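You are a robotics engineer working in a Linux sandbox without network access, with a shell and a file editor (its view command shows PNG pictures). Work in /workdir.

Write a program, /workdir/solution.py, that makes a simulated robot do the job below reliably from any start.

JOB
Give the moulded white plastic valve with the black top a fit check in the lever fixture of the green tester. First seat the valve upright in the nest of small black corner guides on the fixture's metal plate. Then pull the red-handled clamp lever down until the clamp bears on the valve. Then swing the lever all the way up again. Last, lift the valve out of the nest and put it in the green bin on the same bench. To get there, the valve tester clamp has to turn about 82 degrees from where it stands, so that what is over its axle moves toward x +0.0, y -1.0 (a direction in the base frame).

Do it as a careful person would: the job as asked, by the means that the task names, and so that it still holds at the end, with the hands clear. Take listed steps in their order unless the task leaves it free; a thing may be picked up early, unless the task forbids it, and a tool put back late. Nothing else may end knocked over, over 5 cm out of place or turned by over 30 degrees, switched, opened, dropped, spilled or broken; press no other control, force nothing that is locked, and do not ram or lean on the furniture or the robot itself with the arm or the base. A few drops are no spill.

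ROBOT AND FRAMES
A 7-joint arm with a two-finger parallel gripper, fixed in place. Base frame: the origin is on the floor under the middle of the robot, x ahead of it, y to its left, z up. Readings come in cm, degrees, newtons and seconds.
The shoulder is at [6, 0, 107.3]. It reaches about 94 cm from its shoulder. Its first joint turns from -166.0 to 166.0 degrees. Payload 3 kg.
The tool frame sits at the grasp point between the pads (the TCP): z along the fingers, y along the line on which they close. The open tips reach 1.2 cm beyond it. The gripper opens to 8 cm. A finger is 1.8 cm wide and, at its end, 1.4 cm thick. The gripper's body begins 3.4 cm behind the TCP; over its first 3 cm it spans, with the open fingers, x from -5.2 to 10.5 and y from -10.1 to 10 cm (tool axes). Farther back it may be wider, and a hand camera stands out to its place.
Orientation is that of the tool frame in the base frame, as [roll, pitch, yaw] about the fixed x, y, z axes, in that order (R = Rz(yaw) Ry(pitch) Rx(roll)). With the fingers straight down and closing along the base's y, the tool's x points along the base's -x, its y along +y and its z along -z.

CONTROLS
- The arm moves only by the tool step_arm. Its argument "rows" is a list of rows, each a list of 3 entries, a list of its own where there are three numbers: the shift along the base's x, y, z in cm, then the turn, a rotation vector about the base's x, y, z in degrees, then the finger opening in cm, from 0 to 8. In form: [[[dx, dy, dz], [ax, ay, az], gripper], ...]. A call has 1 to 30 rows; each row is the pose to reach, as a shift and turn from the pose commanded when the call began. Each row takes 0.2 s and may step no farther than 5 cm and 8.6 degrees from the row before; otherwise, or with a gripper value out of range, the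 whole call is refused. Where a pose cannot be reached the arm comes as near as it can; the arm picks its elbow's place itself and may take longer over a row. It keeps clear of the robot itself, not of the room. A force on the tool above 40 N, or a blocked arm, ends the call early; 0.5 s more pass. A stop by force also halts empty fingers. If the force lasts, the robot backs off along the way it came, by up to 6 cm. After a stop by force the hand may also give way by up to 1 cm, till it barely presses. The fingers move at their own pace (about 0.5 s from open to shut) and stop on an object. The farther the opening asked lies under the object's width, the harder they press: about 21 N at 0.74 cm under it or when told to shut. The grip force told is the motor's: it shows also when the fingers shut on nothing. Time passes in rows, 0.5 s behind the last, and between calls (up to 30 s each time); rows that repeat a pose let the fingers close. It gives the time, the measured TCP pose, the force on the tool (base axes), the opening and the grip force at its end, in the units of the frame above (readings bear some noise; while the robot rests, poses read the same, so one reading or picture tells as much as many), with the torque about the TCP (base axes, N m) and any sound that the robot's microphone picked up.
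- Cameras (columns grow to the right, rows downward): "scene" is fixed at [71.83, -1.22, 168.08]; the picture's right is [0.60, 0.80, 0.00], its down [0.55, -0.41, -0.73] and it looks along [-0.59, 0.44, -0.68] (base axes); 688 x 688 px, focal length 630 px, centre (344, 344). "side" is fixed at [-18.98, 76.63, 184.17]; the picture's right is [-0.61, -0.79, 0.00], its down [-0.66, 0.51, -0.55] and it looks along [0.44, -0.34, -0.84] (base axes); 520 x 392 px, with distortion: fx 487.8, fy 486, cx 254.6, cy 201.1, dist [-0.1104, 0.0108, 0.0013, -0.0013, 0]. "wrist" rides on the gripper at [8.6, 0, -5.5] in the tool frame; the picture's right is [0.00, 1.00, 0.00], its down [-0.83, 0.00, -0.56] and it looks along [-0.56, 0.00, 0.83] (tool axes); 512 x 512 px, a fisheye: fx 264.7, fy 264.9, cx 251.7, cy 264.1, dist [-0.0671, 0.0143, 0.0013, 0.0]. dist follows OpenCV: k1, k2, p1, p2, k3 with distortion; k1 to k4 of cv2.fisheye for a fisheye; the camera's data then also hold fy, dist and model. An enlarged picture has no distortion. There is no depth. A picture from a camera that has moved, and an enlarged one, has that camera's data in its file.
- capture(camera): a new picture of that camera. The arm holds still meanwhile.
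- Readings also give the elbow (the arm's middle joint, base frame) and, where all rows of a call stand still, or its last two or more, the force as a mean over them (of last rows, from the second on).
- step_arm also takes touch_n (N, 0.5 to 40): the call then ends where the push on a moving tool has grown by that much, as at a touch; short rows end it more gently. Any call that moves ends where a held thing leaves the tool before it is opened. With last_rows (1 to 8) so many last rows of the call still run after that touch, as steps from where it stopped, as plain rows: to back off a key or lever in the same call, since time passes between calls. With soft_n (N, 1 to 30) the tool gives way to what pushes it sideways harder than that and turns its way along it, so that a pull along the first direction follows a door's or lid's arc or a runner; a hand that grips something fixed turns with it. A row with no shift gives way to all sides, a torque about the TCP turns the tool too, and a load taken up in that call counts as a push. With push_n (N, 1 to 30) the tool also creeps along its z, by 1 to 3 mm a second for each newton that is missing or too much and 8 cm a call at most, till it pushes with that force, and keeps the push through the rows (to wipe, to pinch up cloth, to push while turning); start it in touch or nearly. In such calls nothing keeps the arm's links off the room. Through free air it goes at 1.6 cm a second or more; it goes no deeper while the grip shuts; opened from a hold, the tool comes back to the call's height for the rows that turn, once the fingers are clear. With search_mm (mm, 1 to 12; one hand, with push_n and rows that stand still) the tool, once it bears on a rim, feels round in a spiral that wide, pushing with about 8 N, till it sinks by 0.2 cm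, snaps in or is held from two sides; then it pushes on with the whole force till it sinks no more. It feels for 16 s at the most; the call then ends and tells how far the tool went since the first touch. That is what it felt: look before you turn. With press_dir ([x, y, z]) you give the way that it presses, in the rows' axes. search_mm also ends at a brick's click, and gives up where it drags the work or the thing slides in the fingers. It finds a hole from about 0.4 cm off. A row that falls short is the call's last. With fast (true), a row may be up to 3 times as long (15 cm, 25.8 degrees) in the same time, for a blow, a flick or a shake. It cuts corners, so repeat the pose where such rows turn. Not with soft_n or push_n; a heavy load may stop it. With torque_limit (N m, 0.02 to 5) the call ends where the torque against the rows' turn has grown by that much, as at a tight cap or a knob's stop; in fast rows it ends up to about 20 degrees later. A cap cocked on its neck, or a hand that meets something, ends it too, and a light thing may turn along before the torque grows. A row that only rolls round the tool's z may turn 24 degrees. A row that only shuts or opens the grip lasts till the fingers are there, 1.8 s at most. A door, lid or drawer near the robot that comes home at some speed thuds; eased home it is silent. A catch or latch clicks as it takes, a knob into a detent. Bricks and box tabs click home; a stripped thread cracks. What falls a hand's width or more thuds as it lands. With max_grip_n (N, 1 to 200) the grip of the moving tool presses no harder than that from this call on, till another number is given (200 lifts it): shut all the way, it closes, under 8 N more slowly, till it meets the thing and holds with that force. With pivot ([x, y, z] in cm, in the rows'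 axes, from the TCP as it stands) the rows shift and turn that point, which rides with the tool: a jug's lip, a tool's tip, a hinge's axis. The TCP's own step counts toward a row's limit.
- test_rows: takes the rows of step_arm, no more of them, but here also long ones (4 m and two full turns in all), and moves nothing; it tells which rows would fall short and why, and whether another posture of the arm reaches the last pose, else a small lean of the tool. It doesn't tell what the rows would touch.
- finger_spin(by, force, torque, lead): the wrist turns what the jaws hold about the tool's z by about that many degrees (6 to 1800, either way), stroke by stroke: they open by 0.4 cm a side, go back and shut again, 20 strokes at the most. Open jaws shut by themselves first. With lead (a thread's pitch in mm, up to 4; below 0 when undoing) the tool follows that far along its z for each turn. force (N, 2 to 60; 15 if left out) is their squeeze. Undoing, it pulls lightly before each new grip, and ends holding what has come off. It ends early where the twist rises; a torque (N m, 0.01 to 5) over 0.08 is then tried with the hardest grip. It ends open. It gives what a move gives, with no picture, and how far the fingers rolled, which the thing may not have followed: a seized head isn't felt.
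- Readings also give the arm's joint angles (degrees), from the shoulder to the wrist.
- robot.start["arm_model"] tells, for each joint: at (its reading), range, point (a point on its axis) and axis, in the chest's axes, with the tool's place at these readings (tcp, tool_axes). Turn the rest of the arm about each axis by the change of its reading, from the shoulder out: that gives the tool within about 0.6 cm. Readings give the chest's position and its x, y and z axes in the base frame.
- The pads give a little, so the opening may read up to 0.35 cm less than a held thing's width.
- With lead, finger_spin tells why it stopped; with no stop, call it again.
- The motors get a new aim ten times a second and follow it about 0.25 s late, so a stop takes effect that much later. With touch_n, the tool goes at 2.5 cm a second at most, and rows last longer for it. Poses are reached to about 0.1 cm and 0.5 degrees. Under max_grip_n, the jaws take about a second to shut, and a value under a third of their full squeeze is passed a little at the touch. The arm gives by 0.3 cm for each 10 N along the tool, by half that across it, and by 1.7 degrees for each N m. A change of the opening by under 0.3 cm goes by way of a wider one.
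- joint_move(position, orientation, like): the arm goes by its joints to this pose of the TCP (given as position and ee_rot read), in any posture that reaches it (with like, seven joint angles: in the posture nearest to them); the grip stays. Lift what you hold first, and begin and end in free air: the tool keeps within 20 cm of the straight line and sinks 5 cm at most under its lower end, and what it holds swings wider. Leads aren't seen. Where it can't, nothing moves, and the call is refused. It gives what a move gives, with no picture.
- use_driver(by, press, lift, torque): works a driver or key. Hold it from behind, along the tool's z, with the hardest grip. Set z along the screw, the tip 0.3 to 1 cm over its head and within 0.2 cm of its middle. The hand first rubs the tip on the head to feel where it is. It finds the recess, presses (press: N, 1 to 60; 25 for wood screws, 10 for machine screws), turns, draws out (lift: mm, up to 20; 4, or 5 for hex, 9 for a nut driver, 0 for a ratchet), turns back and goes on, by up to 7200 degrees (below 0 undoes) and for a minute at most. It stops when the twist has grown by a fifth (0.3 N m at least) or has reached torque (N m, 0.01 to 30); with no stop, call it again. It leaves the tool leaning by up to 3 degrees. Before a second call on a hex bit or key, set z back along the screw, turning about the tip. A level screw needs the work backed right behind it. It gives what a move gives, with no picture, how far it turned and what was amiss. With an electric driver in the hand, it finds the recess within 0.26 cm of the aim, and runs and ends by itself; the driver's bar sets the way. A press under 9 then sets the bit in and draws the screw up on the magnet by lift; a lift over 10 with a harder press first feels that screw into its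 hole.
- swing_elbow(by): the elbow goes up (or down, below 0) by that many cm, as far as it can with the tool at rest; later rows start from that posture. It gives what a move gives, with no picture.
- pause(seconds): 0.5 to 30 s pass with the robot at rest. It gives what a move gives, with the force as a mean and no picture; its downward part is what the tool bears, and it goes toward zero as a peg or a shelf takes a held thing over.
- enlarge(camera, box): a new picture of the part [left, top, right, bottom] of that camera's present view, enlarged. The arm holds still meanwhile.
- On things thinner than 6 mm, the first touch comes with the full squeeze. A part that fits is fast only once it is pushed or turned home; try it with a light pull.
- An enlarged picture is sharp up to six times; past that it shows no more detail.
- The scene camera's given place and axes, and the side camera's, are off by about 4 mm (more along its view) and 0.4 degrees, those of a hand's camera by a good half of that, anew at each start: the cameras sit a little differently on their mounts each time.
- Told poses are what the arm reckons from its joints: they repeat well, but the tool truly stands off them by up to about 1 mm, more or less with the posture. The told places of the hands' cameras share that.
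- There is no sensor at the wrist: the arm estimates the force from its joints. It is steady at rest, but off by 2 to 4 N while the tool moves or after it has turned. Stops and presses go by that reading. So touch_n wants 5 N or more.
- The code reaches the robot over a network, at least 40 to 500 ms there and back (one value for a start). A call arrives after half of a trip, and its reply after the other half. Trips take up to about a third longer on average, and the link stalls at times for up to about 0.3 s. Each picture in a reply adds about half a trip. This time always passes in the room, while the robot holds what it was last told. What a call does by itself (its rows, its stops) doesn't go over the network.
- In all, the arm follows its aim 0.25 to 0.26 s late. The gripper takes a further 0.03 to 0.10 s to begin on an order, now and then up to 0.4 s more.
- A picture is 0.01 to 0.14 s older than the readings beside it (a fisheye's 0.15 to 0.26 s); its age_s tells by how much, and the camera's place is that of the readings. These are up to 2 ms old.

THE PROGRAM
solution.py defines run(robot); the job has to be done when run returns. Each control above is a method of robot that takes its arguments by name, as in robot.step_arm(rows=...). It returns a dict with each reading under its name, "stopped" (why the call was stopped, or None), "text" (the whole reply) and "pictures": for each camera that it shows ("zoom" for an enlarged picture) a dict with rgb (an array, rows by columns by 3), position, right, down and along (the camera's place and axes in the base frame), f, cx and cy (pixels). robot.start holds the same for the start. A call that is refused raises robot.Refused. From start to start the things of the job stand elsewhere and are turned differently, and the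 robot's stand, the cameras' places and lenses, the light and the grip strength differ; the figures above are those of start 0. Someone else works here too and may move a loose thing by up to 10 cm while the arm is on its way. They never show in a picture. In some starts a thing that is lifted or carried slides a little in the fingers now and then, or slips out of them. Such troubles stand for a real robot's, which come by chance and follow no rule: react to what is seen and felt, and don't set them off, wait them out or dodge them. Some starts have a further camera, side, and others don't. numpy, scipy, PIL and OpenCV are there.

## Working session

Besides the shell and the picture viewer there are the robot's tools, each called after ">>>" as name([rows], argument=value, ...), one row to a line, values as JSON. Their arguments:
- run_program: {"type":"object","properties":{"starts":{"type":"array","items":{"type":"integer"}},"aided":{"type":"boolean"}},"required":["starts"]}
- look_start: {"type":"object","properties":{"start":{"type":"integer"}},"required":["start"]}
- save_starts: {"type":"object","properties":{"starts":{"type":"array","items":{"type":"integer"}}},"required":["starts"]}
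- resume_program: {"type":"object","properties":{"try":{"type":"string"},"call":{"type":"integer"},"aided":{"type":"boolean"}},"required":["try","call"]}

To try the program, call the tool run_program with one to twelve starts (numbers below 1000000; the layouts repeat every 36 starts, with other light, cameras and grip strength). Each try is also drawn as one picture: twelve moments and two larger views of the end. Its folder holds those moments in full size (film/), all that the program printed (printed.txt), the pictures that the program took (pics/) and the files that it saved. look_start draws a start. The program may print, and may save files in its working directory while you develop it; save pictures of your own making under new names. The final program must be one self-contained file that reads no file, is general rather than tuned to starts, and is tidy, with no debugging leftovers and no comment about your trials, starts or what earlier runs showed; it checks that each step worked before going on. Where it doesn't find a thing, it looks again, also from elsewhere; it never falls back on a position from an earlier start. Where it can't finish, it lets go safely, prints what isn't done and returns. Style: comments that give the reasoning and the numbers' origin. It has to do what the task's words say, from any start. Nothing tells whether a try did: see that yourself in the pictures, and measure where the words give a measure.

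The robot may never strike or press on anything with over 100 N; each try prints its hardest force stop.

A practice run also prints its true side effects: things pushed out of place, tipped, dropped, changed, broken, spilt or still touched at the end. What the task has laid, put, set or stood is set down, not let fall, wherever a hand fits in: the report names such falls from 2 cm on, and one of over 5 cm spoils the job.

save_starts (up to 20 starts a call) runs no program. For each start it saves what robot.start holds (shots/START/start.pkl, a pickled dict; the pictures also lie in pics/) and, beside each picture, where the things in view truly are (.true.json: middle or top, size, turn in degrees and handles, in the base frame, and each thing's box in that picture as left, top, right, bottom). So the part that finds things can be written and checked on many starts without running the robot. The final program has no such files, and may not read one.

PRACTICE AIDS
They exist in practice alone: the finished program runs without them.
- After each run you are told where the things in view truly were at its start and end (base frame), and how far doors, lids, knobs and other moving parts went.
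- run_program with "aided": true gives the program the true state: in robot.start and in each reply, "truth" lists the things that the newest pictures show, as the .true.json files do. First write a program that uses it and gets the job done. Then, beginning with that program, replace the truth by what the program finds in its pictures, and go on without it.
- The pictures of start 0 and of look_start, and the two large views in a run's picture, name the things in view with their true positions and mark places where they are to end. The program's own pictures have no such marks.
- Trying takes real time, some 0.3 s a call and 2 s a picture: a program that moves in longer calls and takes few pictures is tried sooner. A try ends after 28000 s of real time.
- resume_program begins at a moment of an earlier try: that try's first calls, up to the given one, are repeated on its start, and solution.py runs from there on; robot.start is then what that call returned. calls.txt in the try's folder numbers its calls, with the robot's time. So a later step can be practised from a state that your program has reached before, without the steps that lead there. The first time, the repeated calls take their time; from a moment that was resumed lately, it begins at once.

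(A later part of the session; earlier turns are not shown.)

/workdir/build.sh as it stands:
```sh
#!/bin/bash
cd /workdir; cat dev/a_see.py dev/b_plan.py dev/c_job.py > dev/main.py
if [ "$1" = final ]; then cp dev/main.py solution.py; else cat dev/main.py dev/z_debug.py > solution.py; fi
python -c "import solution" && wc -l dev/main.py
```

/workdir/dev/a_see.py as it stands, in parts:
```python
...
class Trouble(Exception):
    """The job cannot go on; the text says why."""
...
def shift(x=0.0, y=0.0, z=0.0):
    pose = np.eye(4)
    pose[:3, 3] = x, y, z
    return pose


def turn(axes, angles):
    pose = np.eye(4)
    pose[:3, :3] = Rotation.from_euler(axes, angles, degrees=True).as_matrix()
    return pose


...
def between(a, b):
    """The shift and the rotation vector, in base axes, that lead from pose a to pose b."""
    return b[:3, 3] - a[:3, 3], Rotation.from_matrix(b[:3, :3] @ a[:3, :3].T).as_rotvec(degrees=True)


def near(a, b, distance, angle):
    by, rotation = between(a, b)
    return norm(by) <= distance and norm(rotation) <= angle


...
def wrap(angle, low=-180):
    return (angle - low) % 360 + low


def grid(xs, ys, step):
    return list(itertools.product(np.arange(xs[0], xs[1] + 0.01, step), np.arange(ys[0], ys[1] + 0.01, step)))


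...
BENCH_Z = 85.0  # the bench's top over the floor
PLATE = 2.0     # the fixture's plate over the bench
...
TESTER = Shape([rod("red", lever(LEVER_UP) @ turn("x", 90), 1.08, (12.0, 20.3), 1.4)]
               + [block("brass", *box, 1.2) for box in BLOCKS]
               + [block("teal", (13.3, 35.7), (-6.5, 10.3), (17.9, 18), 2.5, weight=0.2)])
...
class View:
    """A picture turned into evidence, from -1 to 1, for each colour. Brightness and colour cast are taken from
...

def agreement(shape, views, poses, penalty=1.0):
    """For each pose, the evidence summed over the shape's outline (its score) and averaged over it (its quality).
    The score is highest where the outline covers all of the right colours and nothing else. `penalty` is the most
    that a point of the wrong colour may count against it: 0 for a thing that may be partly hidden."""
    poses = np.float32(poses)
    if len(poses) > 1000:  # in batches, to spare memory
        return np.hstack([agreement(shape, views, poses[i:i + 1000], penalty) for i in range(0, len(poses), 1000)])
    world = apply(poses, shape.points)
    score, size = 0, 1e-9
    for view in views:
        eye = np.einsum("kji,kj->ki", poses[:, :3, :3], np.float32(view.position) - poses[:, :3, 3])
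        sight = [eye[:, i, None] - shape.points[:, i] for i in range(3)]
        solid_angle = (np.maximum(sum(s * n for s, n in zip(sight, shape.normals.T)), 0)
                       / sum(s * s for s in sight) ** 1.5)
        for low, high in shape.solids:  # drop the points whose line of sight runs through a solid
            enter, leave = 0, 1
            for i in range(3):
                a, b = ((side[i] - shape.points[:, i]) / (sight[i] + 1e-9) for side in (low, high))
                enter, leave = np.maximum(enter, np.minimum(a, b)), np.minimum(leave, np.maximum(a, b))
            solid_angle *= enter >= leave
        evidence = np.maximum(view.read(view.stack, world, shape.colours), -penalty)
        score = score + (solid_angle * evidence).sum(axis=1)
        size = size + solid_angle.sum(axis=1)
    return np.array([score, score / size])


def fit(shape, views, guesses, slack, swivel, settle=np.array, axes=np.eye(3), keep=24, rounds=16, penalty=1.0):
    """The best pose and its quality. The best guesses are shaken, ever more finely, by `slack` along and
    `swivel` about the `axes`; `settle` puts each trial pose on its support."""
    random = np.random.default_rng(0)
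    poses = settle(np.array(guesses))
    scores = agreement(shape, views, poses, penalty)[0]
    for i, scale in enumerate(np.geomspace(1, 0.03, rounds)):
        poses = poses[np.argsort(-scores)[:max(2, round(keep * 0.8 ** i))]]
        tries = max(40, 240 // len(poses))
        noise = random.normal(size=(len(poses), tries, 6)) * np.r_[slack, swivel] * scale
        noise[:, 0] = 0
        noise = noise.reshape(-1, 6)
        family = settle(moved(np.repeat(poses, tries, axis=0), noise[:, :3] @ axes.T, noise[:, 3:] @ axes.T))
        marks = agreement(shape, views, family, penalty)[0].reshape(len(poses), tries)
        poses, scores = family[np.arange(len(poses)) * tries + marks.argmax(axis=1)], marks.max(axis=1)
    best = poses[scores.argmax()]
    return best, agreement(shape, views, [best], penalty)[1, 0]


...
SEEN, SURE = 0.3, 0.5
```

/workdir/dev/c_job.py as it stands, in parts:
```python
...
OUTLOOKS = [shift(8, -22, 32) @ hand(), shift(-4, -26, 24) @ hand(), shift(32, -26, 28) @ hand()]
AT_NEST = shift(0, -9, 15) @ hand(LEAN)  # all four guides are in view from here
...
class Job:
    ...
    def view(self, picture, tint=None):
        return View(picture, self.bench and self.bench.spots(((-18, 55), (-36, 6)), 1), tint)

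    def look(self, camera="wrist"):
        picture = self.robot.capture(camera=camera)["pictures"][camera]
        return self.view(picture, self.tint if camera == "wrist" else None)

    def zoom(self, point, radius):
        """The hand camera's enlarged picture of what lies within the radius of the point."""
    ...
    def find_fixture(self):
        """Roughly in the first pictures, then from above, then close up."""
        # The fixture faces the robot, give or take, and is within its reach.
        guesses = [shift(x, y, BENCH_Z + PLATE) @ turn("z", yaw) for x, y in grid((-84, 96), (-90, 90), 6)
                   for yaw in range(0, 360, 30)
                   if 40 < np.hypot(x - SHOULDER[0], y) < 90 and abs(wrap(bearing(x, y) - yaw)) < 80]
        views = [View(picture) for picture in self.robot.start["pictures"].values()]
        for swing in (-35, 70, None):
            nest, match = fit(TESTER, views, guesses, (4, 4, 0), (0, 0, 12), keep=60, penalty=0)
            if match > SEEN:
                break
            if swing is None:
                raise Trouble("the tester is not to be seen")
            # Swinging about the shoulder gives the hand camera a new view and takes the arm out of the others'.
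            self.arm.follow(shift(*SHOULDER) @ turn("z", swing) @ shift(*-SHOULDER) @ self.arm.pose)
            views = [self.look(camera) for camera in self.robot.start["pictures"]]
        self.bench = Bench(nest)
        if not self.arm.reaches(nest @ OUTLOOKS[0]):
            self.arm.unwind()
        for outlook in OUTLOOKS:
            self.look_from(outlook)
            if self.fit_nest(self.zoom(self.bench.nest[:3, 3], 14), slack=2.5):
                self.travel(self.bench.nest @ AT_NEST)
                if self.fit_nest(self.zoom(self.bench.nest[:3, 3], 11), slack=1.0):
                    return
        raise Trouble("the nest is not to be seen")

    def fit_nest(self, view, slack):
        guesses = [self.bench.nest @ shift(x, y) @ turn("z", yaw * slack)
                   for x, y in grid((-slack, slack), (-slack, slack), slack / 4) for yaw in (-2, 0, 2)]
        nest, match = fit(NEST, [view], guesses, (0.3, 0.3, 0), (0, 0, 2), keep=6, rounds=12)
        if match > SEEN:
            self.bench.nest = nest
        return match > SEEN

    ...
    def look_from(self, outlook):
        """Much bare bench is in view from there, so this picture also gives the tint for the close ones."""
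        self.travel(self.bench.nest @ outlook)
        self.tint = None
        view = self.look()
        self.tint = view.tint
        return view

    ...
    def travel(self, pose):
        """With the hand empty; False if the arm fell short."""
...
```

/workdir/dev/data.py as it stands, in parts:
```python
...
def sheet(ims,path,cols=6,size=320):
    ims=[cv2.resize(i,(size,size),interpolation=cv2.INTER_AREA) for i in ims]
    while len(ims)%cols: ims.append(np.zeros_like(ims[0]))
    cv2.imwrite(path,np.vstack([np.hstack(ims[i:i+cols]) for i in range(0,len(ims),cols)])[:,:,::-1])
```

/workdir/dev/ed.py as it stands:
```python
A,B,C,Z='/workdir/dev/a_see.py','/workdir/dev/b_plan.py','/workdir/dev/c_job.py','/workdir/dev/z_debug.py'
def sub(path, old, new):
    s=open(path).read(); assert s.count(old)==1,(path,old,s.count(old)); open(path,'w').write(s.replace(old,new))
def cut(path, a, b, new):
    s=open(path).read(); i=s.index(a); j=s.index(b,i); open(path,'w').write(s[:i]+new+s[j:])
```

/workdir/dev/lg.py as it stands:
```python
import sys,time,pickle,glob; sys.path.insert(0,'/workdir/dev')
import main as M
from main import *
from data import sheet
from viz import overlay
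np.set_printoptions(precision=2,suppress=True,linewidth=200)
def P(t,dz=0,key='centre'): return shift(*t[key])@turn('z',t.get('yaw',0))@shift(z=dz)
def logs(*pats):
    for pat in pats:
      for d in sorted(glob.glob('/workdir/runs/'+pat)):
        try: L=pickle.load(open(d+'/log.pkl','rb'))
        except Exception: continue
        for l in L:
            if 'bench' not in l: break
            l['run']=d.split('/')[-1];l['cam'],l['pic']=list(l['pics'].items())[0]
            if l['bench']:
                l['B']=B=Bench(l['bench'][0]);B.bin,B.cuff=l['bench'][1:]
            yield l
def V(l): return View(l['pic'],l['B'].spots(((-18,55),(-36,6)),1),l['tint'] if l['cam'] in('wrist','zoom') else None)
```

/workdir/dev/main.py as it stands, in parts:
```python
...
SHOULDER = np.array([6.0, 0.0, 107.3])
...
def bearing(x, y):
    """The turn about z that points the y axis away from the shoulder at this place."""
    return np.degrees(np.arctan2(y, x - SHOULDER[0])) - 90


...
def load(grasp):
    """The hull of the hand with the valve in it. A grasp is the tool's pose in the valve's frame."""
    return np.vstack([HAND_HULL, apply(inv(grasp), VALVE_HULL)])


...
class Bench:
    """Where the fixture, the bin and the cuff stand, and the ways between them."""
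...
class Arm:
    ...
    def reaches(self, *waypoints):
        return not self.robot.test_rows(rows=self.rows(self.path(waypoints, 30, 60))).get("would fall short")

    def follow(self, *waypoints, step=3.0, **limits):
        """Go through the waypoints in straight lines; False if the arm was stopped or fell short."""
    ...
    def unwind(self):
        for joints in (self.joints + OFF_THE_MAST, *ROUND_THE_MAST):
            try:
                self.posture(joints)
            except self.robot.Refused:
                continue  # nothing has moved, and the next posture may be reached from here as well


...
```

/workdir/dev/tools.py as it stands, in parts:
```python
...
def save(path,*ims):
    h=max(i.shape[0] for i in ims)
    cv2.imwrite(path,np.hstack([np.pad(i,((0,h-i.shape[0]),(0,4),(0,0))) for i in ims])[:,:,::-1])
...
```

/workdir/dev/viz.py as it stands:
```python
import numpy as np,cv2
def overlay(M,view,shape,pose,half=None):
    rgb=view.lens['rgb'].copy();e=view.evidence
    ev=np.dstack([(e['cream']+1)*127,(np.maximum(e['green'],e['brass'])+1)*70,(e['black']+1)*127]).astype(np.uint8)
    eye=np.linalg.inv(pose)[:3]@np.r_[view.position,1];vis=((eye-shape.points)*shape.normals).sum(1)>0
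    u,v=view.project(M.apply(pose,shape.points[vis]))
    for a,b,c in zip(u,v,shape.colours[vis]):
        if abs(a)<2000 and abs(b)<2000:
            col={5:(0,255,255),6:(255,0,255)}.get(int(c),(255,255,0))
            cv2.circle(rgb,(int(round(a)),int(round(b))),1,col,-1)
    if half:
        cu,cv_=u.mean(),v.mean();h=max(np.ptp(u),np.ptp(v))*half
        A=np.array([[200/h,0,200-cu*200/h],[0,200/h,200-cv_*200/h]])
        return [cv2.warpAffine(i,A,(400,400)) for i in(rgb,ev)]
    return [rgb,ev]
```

```bash
cd /workdir; grep -v "  arc\|loose\|joints" runs/025_start51/trace.txt | cut -c1-190 | sed -n 3,75p
```

```text
   22 valve [0.89, 0.87] [  2.2 -29.3   1.3] yaw -82 tilt 0 err [ 0.2 -0.3] -0
   22 grasp ('side -0 lean 14 at [0.  0.  1.5]', -56, 'skew', 0) 2
   33 valve [0.85, 0.85, 0.85] [  6.5 -21.3   1.3] yaw -82 tilt 0 err [ 0.1 -0. ] 1
   33 pick False 5.99 [ 35. -32.  40. 164.  12.  35.  54.] 0.82
   33 grasp ('side -0 lean 14 at [0.  0.  1.5]', -55, 'skew', 0) 2
   39 valve [0.83, 0.82] [  6.3 -21.5   1.3] yaw -84 tilt 0 err [-0.  -0.2] -1
   48 pick True 3.19 [ 11.  -7.  56. 149. -13.  28.  72.] 0.00
   52 STOP stopped in row 10: the held thing left the tool; the command [15.4 45.2 93.8]
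   52 carry False 0.00 [ -4.9 -17.5   6.8] ya [2.  2.3 0.3]
   52 carry False 0.00 [ -4.9 -17.5   6.8] ya [2.  2.3 0.3]
   52 carry False 0.00 [ -4.9 -17.5   6.8] ya [2.  2.3 0.3]
   59 valve [0.61, 0.61, 0.64] [ -9.2 -22.4  -0.4] yaw -47 tilt 90 err [ 0.1 -0.2] 0 ttilt 90
   59 grasp False 2
   59   short row 9, 10, 11 (row 9: joint 1, 5 at its end (1 is at the shoulder); short by 1.0 cm and 20.0 degrees; another 
   59   short row 9, 10, 11 (row 9: joint 5 at its end (1 is at the shoulder); short by 1.8 cm and 32.0 degrees; another pos
   59   short row 9, 10, 11 (row 9: joint 1, 5 at its end (1 is at the shoulder); short by 0.9 cm and 17.0 degrees; another 
   59   short row 9, 10, 11 (row 9: joint 5 at its end (1 is at the shoulder); short by 1.8 cm and 32.0 degrees; another pos
   59 grasp False 180
   59 grasp ('side 180 lean 95 at [0.  0.7 1.4]', 139, 'skew', 0) 180
   74 valve [0.5, 0.51] [ -9.1 -22.   -0.4] yaw -48 tilt 90 err [0.2 0.2] -1 ttilt 90
   82 pick True 3.19 [  78.   -6.    5.  153.    6.   37. -144.] 0.00
   85 held [0.93, 0.92] fit [ 1.6 -0.   0.4] side 180 lean 94 a true [1.1 0.  0.5] 90 tcp [ -5.7 -23.5   3.6]  
   91 carry False 0.00 [ -1.3 -24.4   3.7] ya [-1.7  1.8 -1.6]
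   91 carry False 0.00 [ -1.3 -24.4   3.7] ya [-1.7  1.8 -1.6]
   91 carry False 0.00 [ -1.3 -24.4   3.7] ya [-1.7  1.8 -1.6]
   98 valve [0.47, 0.47, 0.47] [ -1.8 -25.6  -0.4] yaw -100 tilt 90 err [ 0.2 -0.2] 0 ttilt 90
   98 valve [-0.25, 0.0, 0.01, 0.01] None 
   98 valve [-0.19, -0.11, -0.11, 0.11] None 
  113 valve [0.47, 0.47] [ -1.8 -25.6  -0.4] yaw -100 tilt 90 err [ 0.2 -0.3] -0 ttilt 90
  113 valve [0.06, 0.06, 0.07] None 
  113 valve [-0.43, -0.43, -0.33] None 
  127 valve [0.4, 0.42] [ -1.7 -25.6  -0.4] yaw -99 tilt 90 err [ 0.2 -0.3] 1 ttilt 90
  127 valve [-0.08, -0.04, 0.03] None 
  127 valve [-0.05, 0.04, 0.04, 0.12] None 
  127 grasp ('side -0 lean -66 at [-0.   0.6  1.8]', -84, 'skew', 0) 2
  148 valve [0.73, 0.73] [ -2.5 -25.4  -0.4] yaw -101 tilt 90 err [-0.5 -0.1] -1 ttilt 90
  158 STOP stopped in row 3: the held thing left the tool; the commande [15.2 37.9 90.4]
  161 pick False 6.02 [ 34. -28.  57. 154.  -1.  46.  99.] 0.00
  170 valve [0.57, 0.55] [ -1.9 -25.7  -0.4] yaw -103 tilt 90 err [ 0.2 -0.3] -1 ttilt 90
  170 grasp ('side -0 lean -66 at [-0.   0.6  1.8]', -87, 'skew', 0) 2
  182 valve [0.75, 0.75] [ -2.6 -25.3  -0.4] yaw -102 tilt 90 err [-0.5  0.1] -0 ttilt 90
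  191 pick True 3.19 [ 13. -22.  74. 157.  -4.  33. 102.] 0.00
  191   short row 5, 6, 7 (row 5: the arm would meet the robot's body; short by 1.1 cm and 104.0 degrees; another posture of
  191 carry False 3.19 [ -5.1 -24.8   3.3] ya [-0.5 -1.2 -4.3]
  195 held [0.58, 0.59] fit [-0.7 -0.1  0.8] side -0 lean -61 a true [-1.9 -0.   1.4] 58 tcp [ -4.3 -25.7   4.4]  
  202 held [0.55, 0.58] fit [-0.7 -0.   0.6] side -0 lean -63 a true [-1.9 -0.   1.5] 25 tcp [ -3.4 -26.6   5.1]  
  207 held [0.55, 0.58] fit [-0.7 -0.   0.6] side -0 lean -64 a true [-1.9 -0.   1.4] 0 tcp [ -2.8 -27.4   5.1]  
  214 carry True 3.19 [ -4.4 -26.3   3.6] ya [-1.1  1.7 -0.9]
  216   short row 5, 6, 7, 8 (row 5: joint 7 at its end (1 is at the shoulder); short by 0.4 cm and 97.0 degrees; another po
  216   short row 5, 6, 7, 8 (row 5: joint 7 at its end (1 is at the shoulder); short by 0.3 cm and 93.0 degrees; another po
  216 grasp ('side -0 lean 14 at [0.  0.  1.5]', -106, 'skew', 0) 2
  222 valve [0.83, 0.83] [ -5.  -26.    1.3] yaw -120 tilt 0 err [-0.1  0. ] 0
  231 pick True 3.19 [ 18. -28.  67. 155.  18.  43.  97.] 0.00
  235 held [0.87, 0.88] fit [ 0.1 -0.1  1.4] side -0 lean 17 at true [0.2 0.1 1.5] 0 tcp [ -3.6 -17.4   6.7]  
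  240 held [0.91, 0.89] fit [ 0.4 -0.2  1.2] side -0 lean 14 at true [0.2 0.  1.5] 0 tcp [-1.9 -9.4  7.3] yaw 
  246 held [0.9, 0.87] fit [ 0.6 -0.2  1.1] side -0 lean 13 at true [0.3 0.1 1.5] 0 tcp [-0.  -0.5  8. ] yaw 
  253 carry True 3.19 [-0.   0.   4.8] yaw - [ 2.3 -0.6 -0.3]
  258 valve [0.86, 0.86] [0.2 0.1 3.3] yaw -0 tilt 0 err [ 0.3 -0.1] -0
  258 seated True
  264 lever 85.00 85.00
  296 swing True -1.49 [-5.4 -5.4 15.6] 2.19 [-41.  -6. 118. 141.  35.  17. -43.]
  319 swing True 85.39 [-1.8 -1.1 -8.9] 2.19 [-50. -20. 121. 102.  36.  42. -35.]
  322 lever 85.39 85.00
  328 valve [0.88, 0.87] [0.2 0.2 3.3] yaw -0 tilt 0 err [ 0.3 -0. ] -0
  328 seated True
  338 grasp ('side -0 lean 14 at [0.  0.  1.5]', 13, 'skew', 0) 54
  350 valve [0.85, 0.85] [0.2 0.  3.3] yaw 0 tilt 0 err [ 0.3 -0.2] 0
  360 pick True 3.19 [-59. -26. 134. 115.  36.  37. -38.] 0.00
  364 STOP stopped in row 10: the held thing left the tool; the command [20.3 50.3 94.5]
  364 carry False 0.00 [  0.  -12.4   7.5] ya [ 1.1 -0.8 -2.4]
  364 carry False 0.00 [  0.  -12.4   7.5] ya [ 1.1 -0.8 -2.4]
  364 carry False 0.00 [  0.  -12.4   7.5] ya [ 1.1 -0.8 -2.4]
  371 valve [0.86, 0.86] [ 0.3 -9.8  3.3] yaw -5 tilt 0 err [ 0.2 -0.1] -1
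```

View /workdir/runs/025_start51/film.png

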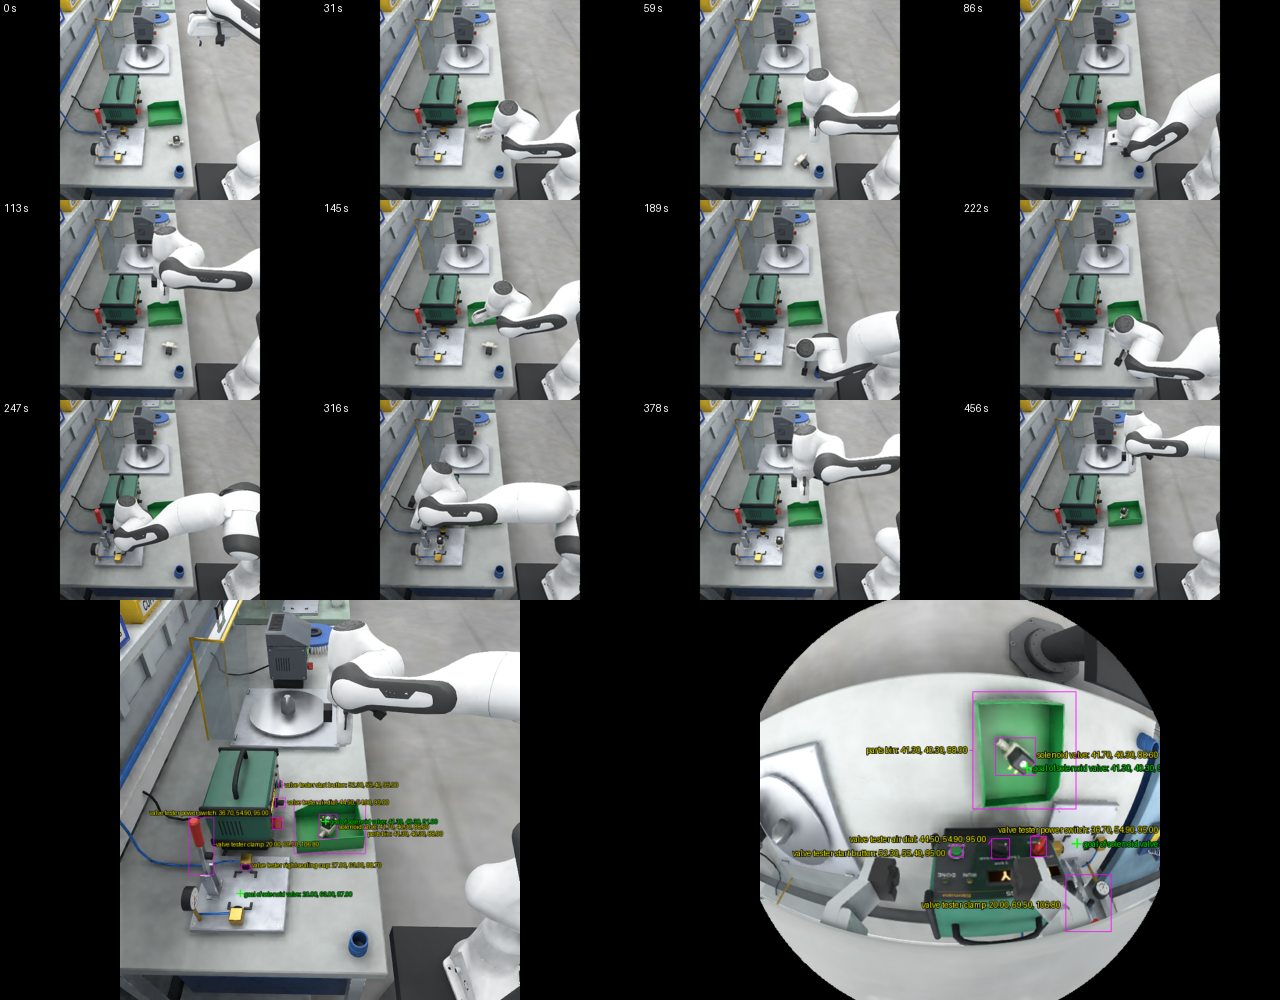

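```bash
cd /workdir && for i in $(seq 0 99); do ls shots/$i/pics | grep -q side || echo -n "$i "; done; echo; awk 'length>120{print FILENAME": "FNR": "length}' dev/a_see.py dev/b_plan.py dev/c_job.py; python -m pyflakes dev/main.py 2>&1 | head; grep -h "^ *[0-9]* cpu" runs/02[45]_*/trace.txt | tr '\n' ' '
```

```text
python3.13: No module named pyflakes
  203 cpu 42.54   213 cpu 46.46   203 cpu 38.70   228 cpu 37.38   184 cpu 33.80   207 cpu 44.63   259 cpu 46.19   199 cpu 34.87   229 cpu 45.49   174 cpu 43.38   152 cpu 29.09   175 cpu 38.70   198 cpu 43.00   206 cpu 36.66   227 cpu 43.96   203 cpu 44.01   190 cpu 40.25   203 cpu 41.90   183 cpu 41.94   186 cpu 43.20   194 cpu 35.83   209 cpu 44.08   454 cpu 119.96   194 cpu 38.40 
```

```bash
cd /workdir && grep -h "swing True" runs/02[145]_*/trace.txt | awk '{print $4}' | sort -n | tr '\n' ' '; echo; grep -h " nest \[" runs/02[145]_*/trace.txt | awk '{print $3}' | sort | tr '\n' ' '; echo; grep -h "seated False\|binned False\|swing False\|MOVED\|ADOPTED" runs/02[145]_*/trace.txt | cut -c1-160
```

```text
-1.98 -1.93 -1.53 -1.49 -1.22 -1.09 -1.06 -0.97 -0.94 -0.75 -0.66 -0.66 -0.38 -0.38 -0.28 -0.06 0.00 0.09 0.16 0.28 0.31 0.35 0.35 0.38 0.44 0.67 0.67 0.95 1.05 1.40 1.86 1.93 2.55 84.70 84.97 85.02 85.04 85.09 85.12 85.16 85.17 85.18 85.18 85.19 85.21 85.21 85.21 85.22 85.23 85.23 85.25 85.26 85.26 85.28 85.28 85.29 85.35 85.35 85.39 85.44 85.56 85.64 85.72 85.74 85.80 86.20 
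[-0.22] [0.19] [0.1] [0.25] [0.45] [0.46] [0.49] [0.55] [0.56] [0.57] [0.58] [0.59] [0.5] [0.5] [0.62] [0.62] [0.63] [0.63] [0.65] [0.65] [0.65] [0.66] [0.66] [0.66] [0.66] [0.67] [0.67] [0.67] [0.68] [0.68] [0.68] [0.68] [0.68] [0.68] [0.68] [0.69] [0.69] [0.69] [0.69] [0.69] [0.69] [0.69] [0.6] [0.71] [0.71] [0.71] [0.71] [0.71] [0.71] [0.71] [0.71] [0.71] [0.71] [0.71] [0.72] [0.72] [0.72] [0.72] [0.72] [0.73] [0.73] [0.74] [0.74] [0.76] [0.7] [0.7] [0.7] [0.7] [0.7] 
   20 loose [0.81, 0.81, 0.77, 0.77] bin [ 48.  -19.4  -2. ] yaw -123 tilt 0 err [-1. -1.] -0 cuff [ -2.2 -25. ] MOVED
   20 loose [0.87, 0.87, 0.72, 0.72] bin [ 25.8 -19.8  -2. ] yaw -169 tilt 0 err [-0.8  0. ] -0 cuff [ -2.3 -24.8] MOVED
   21 loose [0.89, 0.89, 0.87, 0.87] bin [ 33.4 -21.2  -2. ] yaw 15 tilt 0 err [0.2 0. ] -0 cuff [-13.7 -31.4] MOVED
```

```bash
cd /workdir && grep " nest \[" runs/02[45]_*/trace.txt | awk '{q=$4; gsub(/[\[\]]/,"",q); if (q+0<0.6) print}' ; ls dev; cat dev/data.py | head -40
```

```text
a_see.py
aided1.py
b_plan.py
base.py
c_job.py
collect.py
data.py
e1.py
e10.py
e11.py
e12.py
e13.py
e14.py
e15.py
e16.py
e17.py
e18.py
e2.py
e3.py
e4.py
e5.py
e6.py
e7.py
e8.py
e9.py
ed.py
kin.py
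lg.py
main.py
mont.py
p1.py
p2.py
t1.py
t2.py
t3.py
t4.py
t5.py
t6.py
t7.py
tools.py
viz.py
z_debug.py
import pickle,glob,re,numpy as np,cv2
def logs(pat='runs/01[2-9]_*'):
    for d in sorted(glob.glob('/workdir/'+pat)):
        try: L=pickle.load(open(d+'/log.pkl','rb'))
        except Exception: continue
        for l in L:
            l['run']=d.split('/')[-1];l['pic']=list(l['pics'].values())[0];yield l
def sheet(ims,path,cols=6,size=320):
    ims=[cv2.resize(i,(size,size),interpolation=cv2.INTER_AREA) for i in ims]
    while len(ims)%cols: ims.append(np.zeros_like(ims[0]))
    cv2.imwrite(path,np.vstack([np.hstack(ims[i:i+cols]) for i in range(0,len(ims),cols)])[:,:,::-1])
```

```bash
cd /workdir && grep " nest \[" runs/021_*/trace.txt | awk '{q=$4; gsub(/[\[\]]/,"",q); if (q+0<0.6) print}'; ls shots/3 shots/3/pics; python -c "
import json;print(json.load(open([__import__('glob').glob('shots/3/pics/*scene*.true.json')][0][0])))" | cut -c1-900
```

```text
runs/021_start1/trace.txt:    9 nest [0.46] err [-0.3 -0.7] -1
runs/021_start11/trace.txt:   10 nest [0.25] err [-0.3  0.8] -0
runs/021_start11/trace.txt:   16 nest [0.59] err [-0.2  0.6] 0
runs/021_start14/trace.txt:   10 nest [0.19] err [0.2 0.6] -1
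runs/021_start14/trace.txt:   15 nest [0.1] err [0.2 0.6] -1
runs/021_start14/trace.txt:   24 nest [-0.22] err [0.2 0.6] -1
runs/021_start18/trace.txt:    8 nest [0.5] err [-0.2 -0.1] -0
runs/021_start19/trace.txt:   10 nest [0.5] err [ 0.1 -0.3] -0
runs/021_start20/trace.txt:    8 nest [0.58] err [-0.1  0.4] 0
runs/021_start22/trace.txt:    9 nest [0.45] err [-0.1 -0.4] -1
runs/021_start22/trace.txt:   15 nest [0.55] err [-0.1 -0.3] 0
runs/021_start23/trace.txt:   10 nest [0.49] err [0. 0.] 0
runs/021_start27/trace.txt:    8 nest [0.56] err [-0.1  0.3] -0
runs/021_start30/trace.txt:    9 nest [0.57] err [ 0.3 -0. ] 0
shots/3:
pics
start.pkl

shots/3/pics:
000_scene.json
000_scene.png
000_scene.true.json
000_side.json
000_side.png
000_side.true.json
000_wrist.json
000_wrist.png
000_wrist.true.json
{'time_s': 0.0, 'things': [{'name': 'solenoid valve', 'centre': [7.4, 29.6, 88.3], 'size': [8.4, 3.4, 6.6], 'yaw': 97.0, 'tilt': 0, 'foot_top_z': [85.0, 91.6], 'box': [181, 388, 219, 432]}, {'name': 'valve tester nest', 'top': [15.0, 63.0, 87.0], 'size': [10.0, 5.0], 'yaw': 0.0}, {'name': 'valve tester clamp', 'centre': [15.0, 69.5, 106.8], 'handles': [[15.0, 69.0, 112.8]], 'moves': 'turns', 'axis': [-1.0, 0.0, 0.0], 'pivot': [15.0, 70.5, 95.8], 'now': 85.0, 'shut_open': [-3.0, 85.0], 'box': [373, 188, 390, 285]}, {'name': 'parts bin', 'centre': [56.9, 42.7, 88.0], 'size': [14.0, 20.0, 6.0], 'yaw': -75.0, 'tilt': 0, 'foot_top_z': [85.0, 91.0], 'box': [399, 467, 564, 606]}, {'name': 'water strainer', 'centre': [28.4, 82.2, 148.5], 'size': [8.0, 4.6, 6.4], 'yaw': -3.0, 'tilt': 0, 'foot_top_z': [145.3, 151.7]}, {'name': 'parts bin', 'centre': [9.7, 88.5, 149.2], 'size': [14.0, 20.0, 8.5], '
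```

>>> save_starts(starts=[100003,200014,300025,400036,500047,600058,700069,800070,900081,123456,234567,345678,456789,567890,678901,789012,890123,901234,987654,876543])

```text
shots/100003: start.pkl, pics/000_scene.true.json, pics/000_wrist.true.json, pics/000_side.true.json
shots/200014: start.pkl, pics/000_scene.true.json, pics/000_wrist.true.json, pics/000_side.true.json
shots/300025: start.pkl, pics/000_scene.true.json, pics/000_wrist.true.json, pics/000_side.true.json
shots/400036: start.pkl, pics/000_scene.true.json, pics/000_wrist.true.json, pics/000_side.true.json
shots/500047: start.pkl, pics/000_scene.true.json, pics/000_wrist.true.json, pics/000_side.true.json
shots/600058: start.pkl, pics/000_scene.true.json, pics/000_wrist.true.json, pics/000_side.true.json
shots/700069: start.pkl, pics/000_scene.true.json, pics/000_wrist.true.json, pics/000_side.true.json
shots/800070: start.pkl, pics/000_scene.true.json, pics/000_wrist.true.json, pics/000_side.true.json
shots/900081: start.pkl, pics/000_scene.true.json, pics/000_wrist.true.json, pics/000_side.true.json
shots/123456: start.pkl, pics/000_scene.true.json, pics/000_wrist.true.json, pics/000_side.true.json
shots/234567: start.pkl, pics/000_scene.true.json, pics/000_wrist.true.json, pics/000_side.true.json
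shots/345678: start.pkl, pics/000_scene.true.json, pics/000_wrist.true.json, pics/000_side.true.json
shots/456789: start.pkl, pics/000_scene.true.json, pics/000_wrist.true.json, pics/000_side.true.json
shots/567890: start.pkl, pics/000_scene.true.json, pics/000_wrist.true.json, pics/000_side.true.json
shots/678901: start.pkl, pics/000_scene.true.json, pics/000_wrist.true.json, pics/000_side.true.json
shots/789012: start.pkl, pics/000_scene.true.json, pics/000_wrist.true.json, pics/000_side.true.json
shots/890123: start.pkl, pics/000_scene.true.json, pics/000_wrist.true.json, pics/000_side.true.json
shots/901234: start.pkl, pics/000_scene.true.json, pics/000_wrist.true.json, pics/000_side.true.json
shots/987654: start.pkl, pics/000_scene.true.json, pics/000_wrist.true.json, pics/000_side.true.json
shots/876543: start.pkl, pics/000_scene.true.json, pics/000_wrist.true.json, pics/000_side.true.json
```

```bash
cd /workdir/dev && cat > e19.py <<'E'
from lg import *
import json,os
from multiprocessing import Pool
guesses = [shift(x, y, BENCH_Z + PLATE) @ turn("z", yaw) for x, y in grid((-84, 96), (-90, 90), 6)
           for yaw in range(0, 360, 30)
           if 40 < np.hypot(x - SHOULDER[0], y) < 90 and abs(wrap(bearing(x, y) - yaw)) < 80]
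def one(n):
    S=pickle.load(open(f'/workdir/shots/{n}/start.pkl','rb'))
    T=[t for f in glob.glob(f'/workdir/shots/{n}/pics/*.true.json') for t in json.load(open(f))['things'] if t['name']=='valve tester nest']
    out=[n]
    for cams in (('scene','wrist','side'),('scene','wrist')):
        views=[View(S['pictures'][c]) for c in cams]
        nest,m=fit(TESTER, views, guesses, (4, 4, 0), (0, 0, 12), keep=60, penalty=0)
        by,rot=between(P(T[0],key='top'),nest) if T else (np.zeros(3)*np.nan,np.zeros(3))
        out+= [m,norm(by[:2]),abs(rot[2])]
    return out
if __name__=='__main__':
    cv2.setNumThreads(1)
    R=np.array(Pool(2).map(one,sorted(map(int,os.listdir('/workdir/shots')))))
    for k in (1,4):
        print('q min',R[:,k].min(),'pct',np.percentile(R[:,k],[5,50]),'err',np.nanpercentile(R[:,k+1],[50,90,100]),'yaw',np.percentile(R[:,k+2],[50,90,100]))
    print(R[(R[:,4]<.45)|(R[:,5]>2)|(R[:,6]>4)|(R[:,2]>2)])
E
OMP_NUM_THREADS=1 timeout 570 python e19.py
```

```text
q min 0.18860678374767303 pct [0.54 0.69] err [ 0.43  0.9  40.19] yaw [ 1.54  3.28 70.78]
q min 0.302531898021698 pct [0.51 0.68] err [ 0.49  1.   37.64] yaw [ 2.03  3.39 71.37]
[[    24.        0.65      0.57      4.29      0.64      0.58      4.2 ]
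 [    26.        0.47      0.61      0.53      0.43      0.57      2.55]
 [    30.        0.73      0.3       4.11      0.74      0.29      4.1 ]
 [    37.        0.65      0.2       2.87      0.64      0.39      4.39]
 [    79.        0.5       0.69      0.01      0.45      0.72      0.39]
 [    90.        0.62      0.34      4.02      0.63      0.8       4.66]
 [567890.        0.19     40.19     70.78      0.55      1.53      0.1 ]
 [678901.        0.48      0.3       1.03      0.41      0.52      0.45]
 [800070.        0.45      0.43      0.91      0.3      37.64     71.37]]
```

```bash
cd /workdir/dev && cat > e20.py <<'E'
from e19 import *
ims=[]
for n in (567890,800070,678901,26):
    S=pickle.load(open(f'/workdir/shots/{n}/start.pkl','rb'))
    T=[t for f in glob.glob(f'/workdir/shots/{n}/pics/*.true.json') for t in json.load(open(f))['things'] if t['name']=='valve tester nest']
    true=P(T[0],key='top')
    views={c:View(S['pictures'][c]) for c in ('scene','side','wrist')}
    for cams in (('scene','wrist','side'),('scene','wrist')):
        vs=[views[c] for c in cams]
        nest,m=fit(TESTER, vs, guesses, (4, 4, 0), (0, 0, 12), keep=60, penalty=0)
        print(n,cams,nest[:2,3],true[:2,3],[ (agreement(TESTER,[v],[nest,true],0)*[[1000],[1]]).T.ravel() for v in vs])
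        if n in (567890,800070) and m<.35:
            for c in views: ims+=overlay(TESTER,views[c],nest) if 0 else [S['pictures'][c]['rgb']]
sheet(ims,'/workdir/pics/x.png',3,460)
E
python e20.py; cat viz.py
```

```text
567890 ('scene', 'wrist', 'side') [-14.91  43.08] [20. 63.] [array([0.  , 0.  , 3.58, 0.74]), array([18.97,  0.2 , 11.15,  0.45]), array([0.  , 0.  , 1.69, 0.67])]
567890 ('scene', 'wrist') [21.48 62.63] [20. 63.] [array([3.53, 0.72, 3.58, 0.74]), array([12.3 ,  0.51, 11.15,  0.45])]
800070 ('scene', 'wrist', 'side') [20.32 63.28] [20. 63.] [array([9.72, 0.9 , 9.47, 0.88]), array([6.72, 0.22, 6.39, 0.21]), array([5.42, 0.8 , 5.47, 0.81])]
800070 ('scene', 'wrist') [45.34 35.17] [20. 63.] [array([2.46, 0.24, 9.47, 0.88]), array([17.6 ,  0.31,  6.39,  0.21])]
678901 ('scene', 'wrist', 'side') [15.17 62.75] [15. 63.] [array([5.95, 0.33, 4.67, 0.26]), array([9.18, 0.47, 8.98, 0.46]), array([7.55, 0.74, 7.63, 0.76])]
678901 ('scene', 'wrist') [14.73 62.56] [15. 63.] [array([6.35, 0.36, 4.67, 0.26]), array([8.94, 0.46, 8.98, 0.46])]
26 ('scene', 'wrist', 'side') [19.63 62.51] [20. 63.] [array([7.94, 0.6 , 7.09, 0.54]), array([10.  ,  0.36,  9.44,  0.35]), array([4.32, 0.65, 4.38, 0.66])]
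26 ('scene', 'wrist') [19.56 62.63] [20. 63.] [array([7.6 , 0.58, 7.09, 0.54]), array([10.46,  0.37,  9.44,  0.35])]
import numpy as np,cv2
def overlay(M,view,shape,pose,half=None):
    rgb=view.lens['rgb'].copy();e=view.evidence
    ev=np.dstack([(e['cream']+1)*127,(np.maximum(e['green'],e['brass'])+1)*70,(e['black']+1)*127]).astype(np.uint8)
    eye=np.linalg.inv(pose)[:3]@np.r_[view.position,1];vis=((eye-shape.points)*shape.normals).sum(1)>0
    u,v=view.project(M.apply(pose,shape.points[vis]))
    for a,b,c in zip(u,v,shape.colours[vis]):
        if abs(a)<2000 and abs(b)<2000:
            col={5:(0,255,255),6:(255,0,255)}.get(int(c),(255,255,0))
            cv2.circle(rgb,(int(round(a)),int(round(b))),1,col,-1)
    if half:
        cu,cv_=u.mean(),v.mean();h=max(np.ptp(u),np.ptp(v))*half
        A=np.array([[200/h,0,200-cu*200/h],[0,200/h,200-cv_*200/h]])
        return [cv2.warpAffine(i,A,(400,400)) for i in(rgb,ev)]
    return [rgb,ev]
```

View /workdir/pics/x.png

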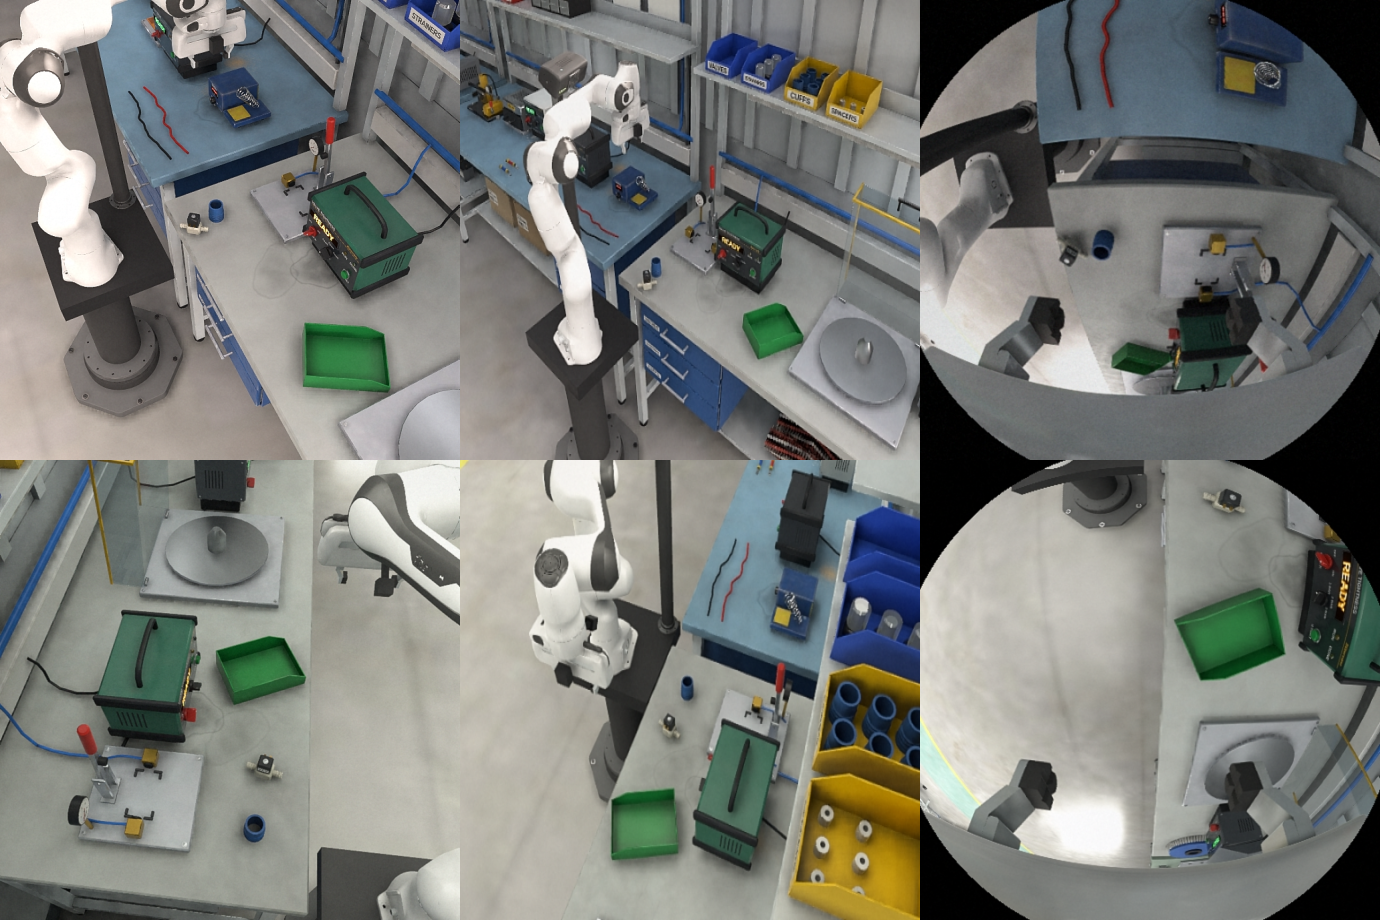

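```bash
cd /workdir/dev && python - <<'E'
from ed import *
sub(A,'''def agreement(shape, views, poses, penalty=1.0):''','''def agreement(shape, views, poses, penalty=1.0, evenly=False):''')
sub(A,'''    that a point of the wrong colour may count against it: 0 for a thing that may be partly hidden."""''','''    that a point of the wrong colour may count against it: 0 for a thing that may be partly hidden. A near camera
    counts for more than a far one, unless they are to count `evenly`."""''')
sub(A,'''        return np.hstack([agreement(shape, views, poses[i:i + 1000], penalty) for i in range(0, len(poses), 1000)])''','''        return np.hstack([agreement(shape, views, poses[i:i + 1000], penalty, evenly)
                          for i in range(0, len(poses), 1000)])''')
sub(A,'''        evidence = np.maximum(view.read''','''        if evenly:
            solid_angle /= solid_angle.sum(axis=1, keepdims=True)
        evidence = np.maximum(view.read''')
sub(A,'keep=24, rounds=16, penalty=1.0):','keep=24, rounds=16, **scoring):')
sub(A,'scores = agreement(shape, views, poses, penalty)[0]','scores = agreement(shape, views, poses, **scoring)[0]')
sub(A,'agreement(shape, views, family, penalty)','agreement(shape, views, family, **scoring)')
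sub(A,'agreement(shape, views, [best], penalty)','agreement(shape, views, [best], **scoring)')
E
cd ..; ./build.sh; cd dev; cat > e21.py <<'E'
from e19 import *
def one(n):
    S=pickle.load(open(f'/workdir/shots/{n}/start.pkl','rb'))
    T=[t for f in glob.glob(f'/workdir/shots/{n}/pics/*.true.json') for t in json.load(open(f))['things'] if t['name']=='valve tester nest']
    out=[n];true=P(T[0],key='top')
    for cams in (('scene','wrist','side'),('scene','wrist')):
        views=[View(S['pictures'][c]) for c in cams]
        nest,m=fit(TESTER, views, guesses, (4, 4, 0), (0, 0, 12), keep=60, penalty=0, evenly=True)
        by,rot=between(true,nest)
        out+= [m*len(cams),norm(by[:2]),abs(rot[2])]
    far=[g for g in guesses if not near(g,true,25,180)]
    f,m=fit(TESTER, views, far, (4, 4, 0), (0, 0, 12), keep=20, rounds=8, penalty=0, evenly=True)
    return out+[m*2*(not near(f,true,10,180))]
if __name__=='__main__':
    cv2.setNumThreads(1)
    R=np.array(Pool(2).map(one,sorted(map(int,os.listdir('/workdir/shots')))));np.save('R21.npy',R)
    for k in (1,4):
        print('q min',R[:,k].min(),'pct',np.percentile(R[:,k],[5,50]),'err',np.nanpercentile(R[:,k+1],[50,90,100]),'yaw',np.percentile(R[:,k+2],[50,90,100]))
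    print('false',np.percentile(R[:,7],[50,90,99,100]))
    print(R[(R[:,4]<.7)|(R[:,5]>2)|(R[:,6]>5)|(R[:,2]>2)])
E
OMP_NUM_THREADS=1 timeout 575 python e21.py
```

```text
1062 dev/main.py
q min 1.548811435699463 pct [1.82 2.15] err [0.42 0.91 1.37] yaw [0.91 2.33 3.2 ]
q min 0.820751428604126 pct [1.13 1.43] err [0.46 1.06 1.45] yaw [0.93 2.56 3.78]
false [0.84 0.98 1.02 1.04]
[]
```

```bash
cd /workdir/dev && python - <<'E'
from ed import *
cut(C,'        views = [View(picture) for picture in self.robot.start["pictures"].values()]','    def fit_nest','''        views = [View(picture) for picture in self.robot.start["pictures"].values()]
        for attempt, swing in enumerate((-35, 70, -35)):
            nest, match = fit(TESTER, views, guesses, (4, 4, 0), (0, 0, 12), keep=60, penalty=0, evenly=True)
            if match <= SEEN:
                # Swinging about the shoulder gives the hand camera a new view and takes the arm out of the others'.
                self.arm.follow(shift(*SHOULDER) @ turn("z", swing) @ shift(*-SHOULDER) @ self.arm.pose)
            elif self.measure_nest(nest, OUTLOOKS[attempt % 2]):
                return
            views = [self.look(camera) for camera in self.robot.start["pictures"]]
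        raise Trouble("the fixture is not to be seen")

    def measure_nest(self, nest, outlook):
        """The hand goes down to the nest only once it has seen it from above."""
        self.bench = Bench(nest)
        if not self.arm.reaches(nest @ outlook):
            self.arm.unwind()
        self.look_from(outlook)
        if not self.fit_nest(self.zoom(nest[:3, 3], 14), slack=2.5):
            return False
        self.travel(self.bench.nest @ AT_NEST)
        return self.fit_nest(self.zoom(self.bench.nest[:3, 3], 11), slack=1.0)

''')
E
cd ..; ./build.sh
```

```text
1063 dev/main.py
```

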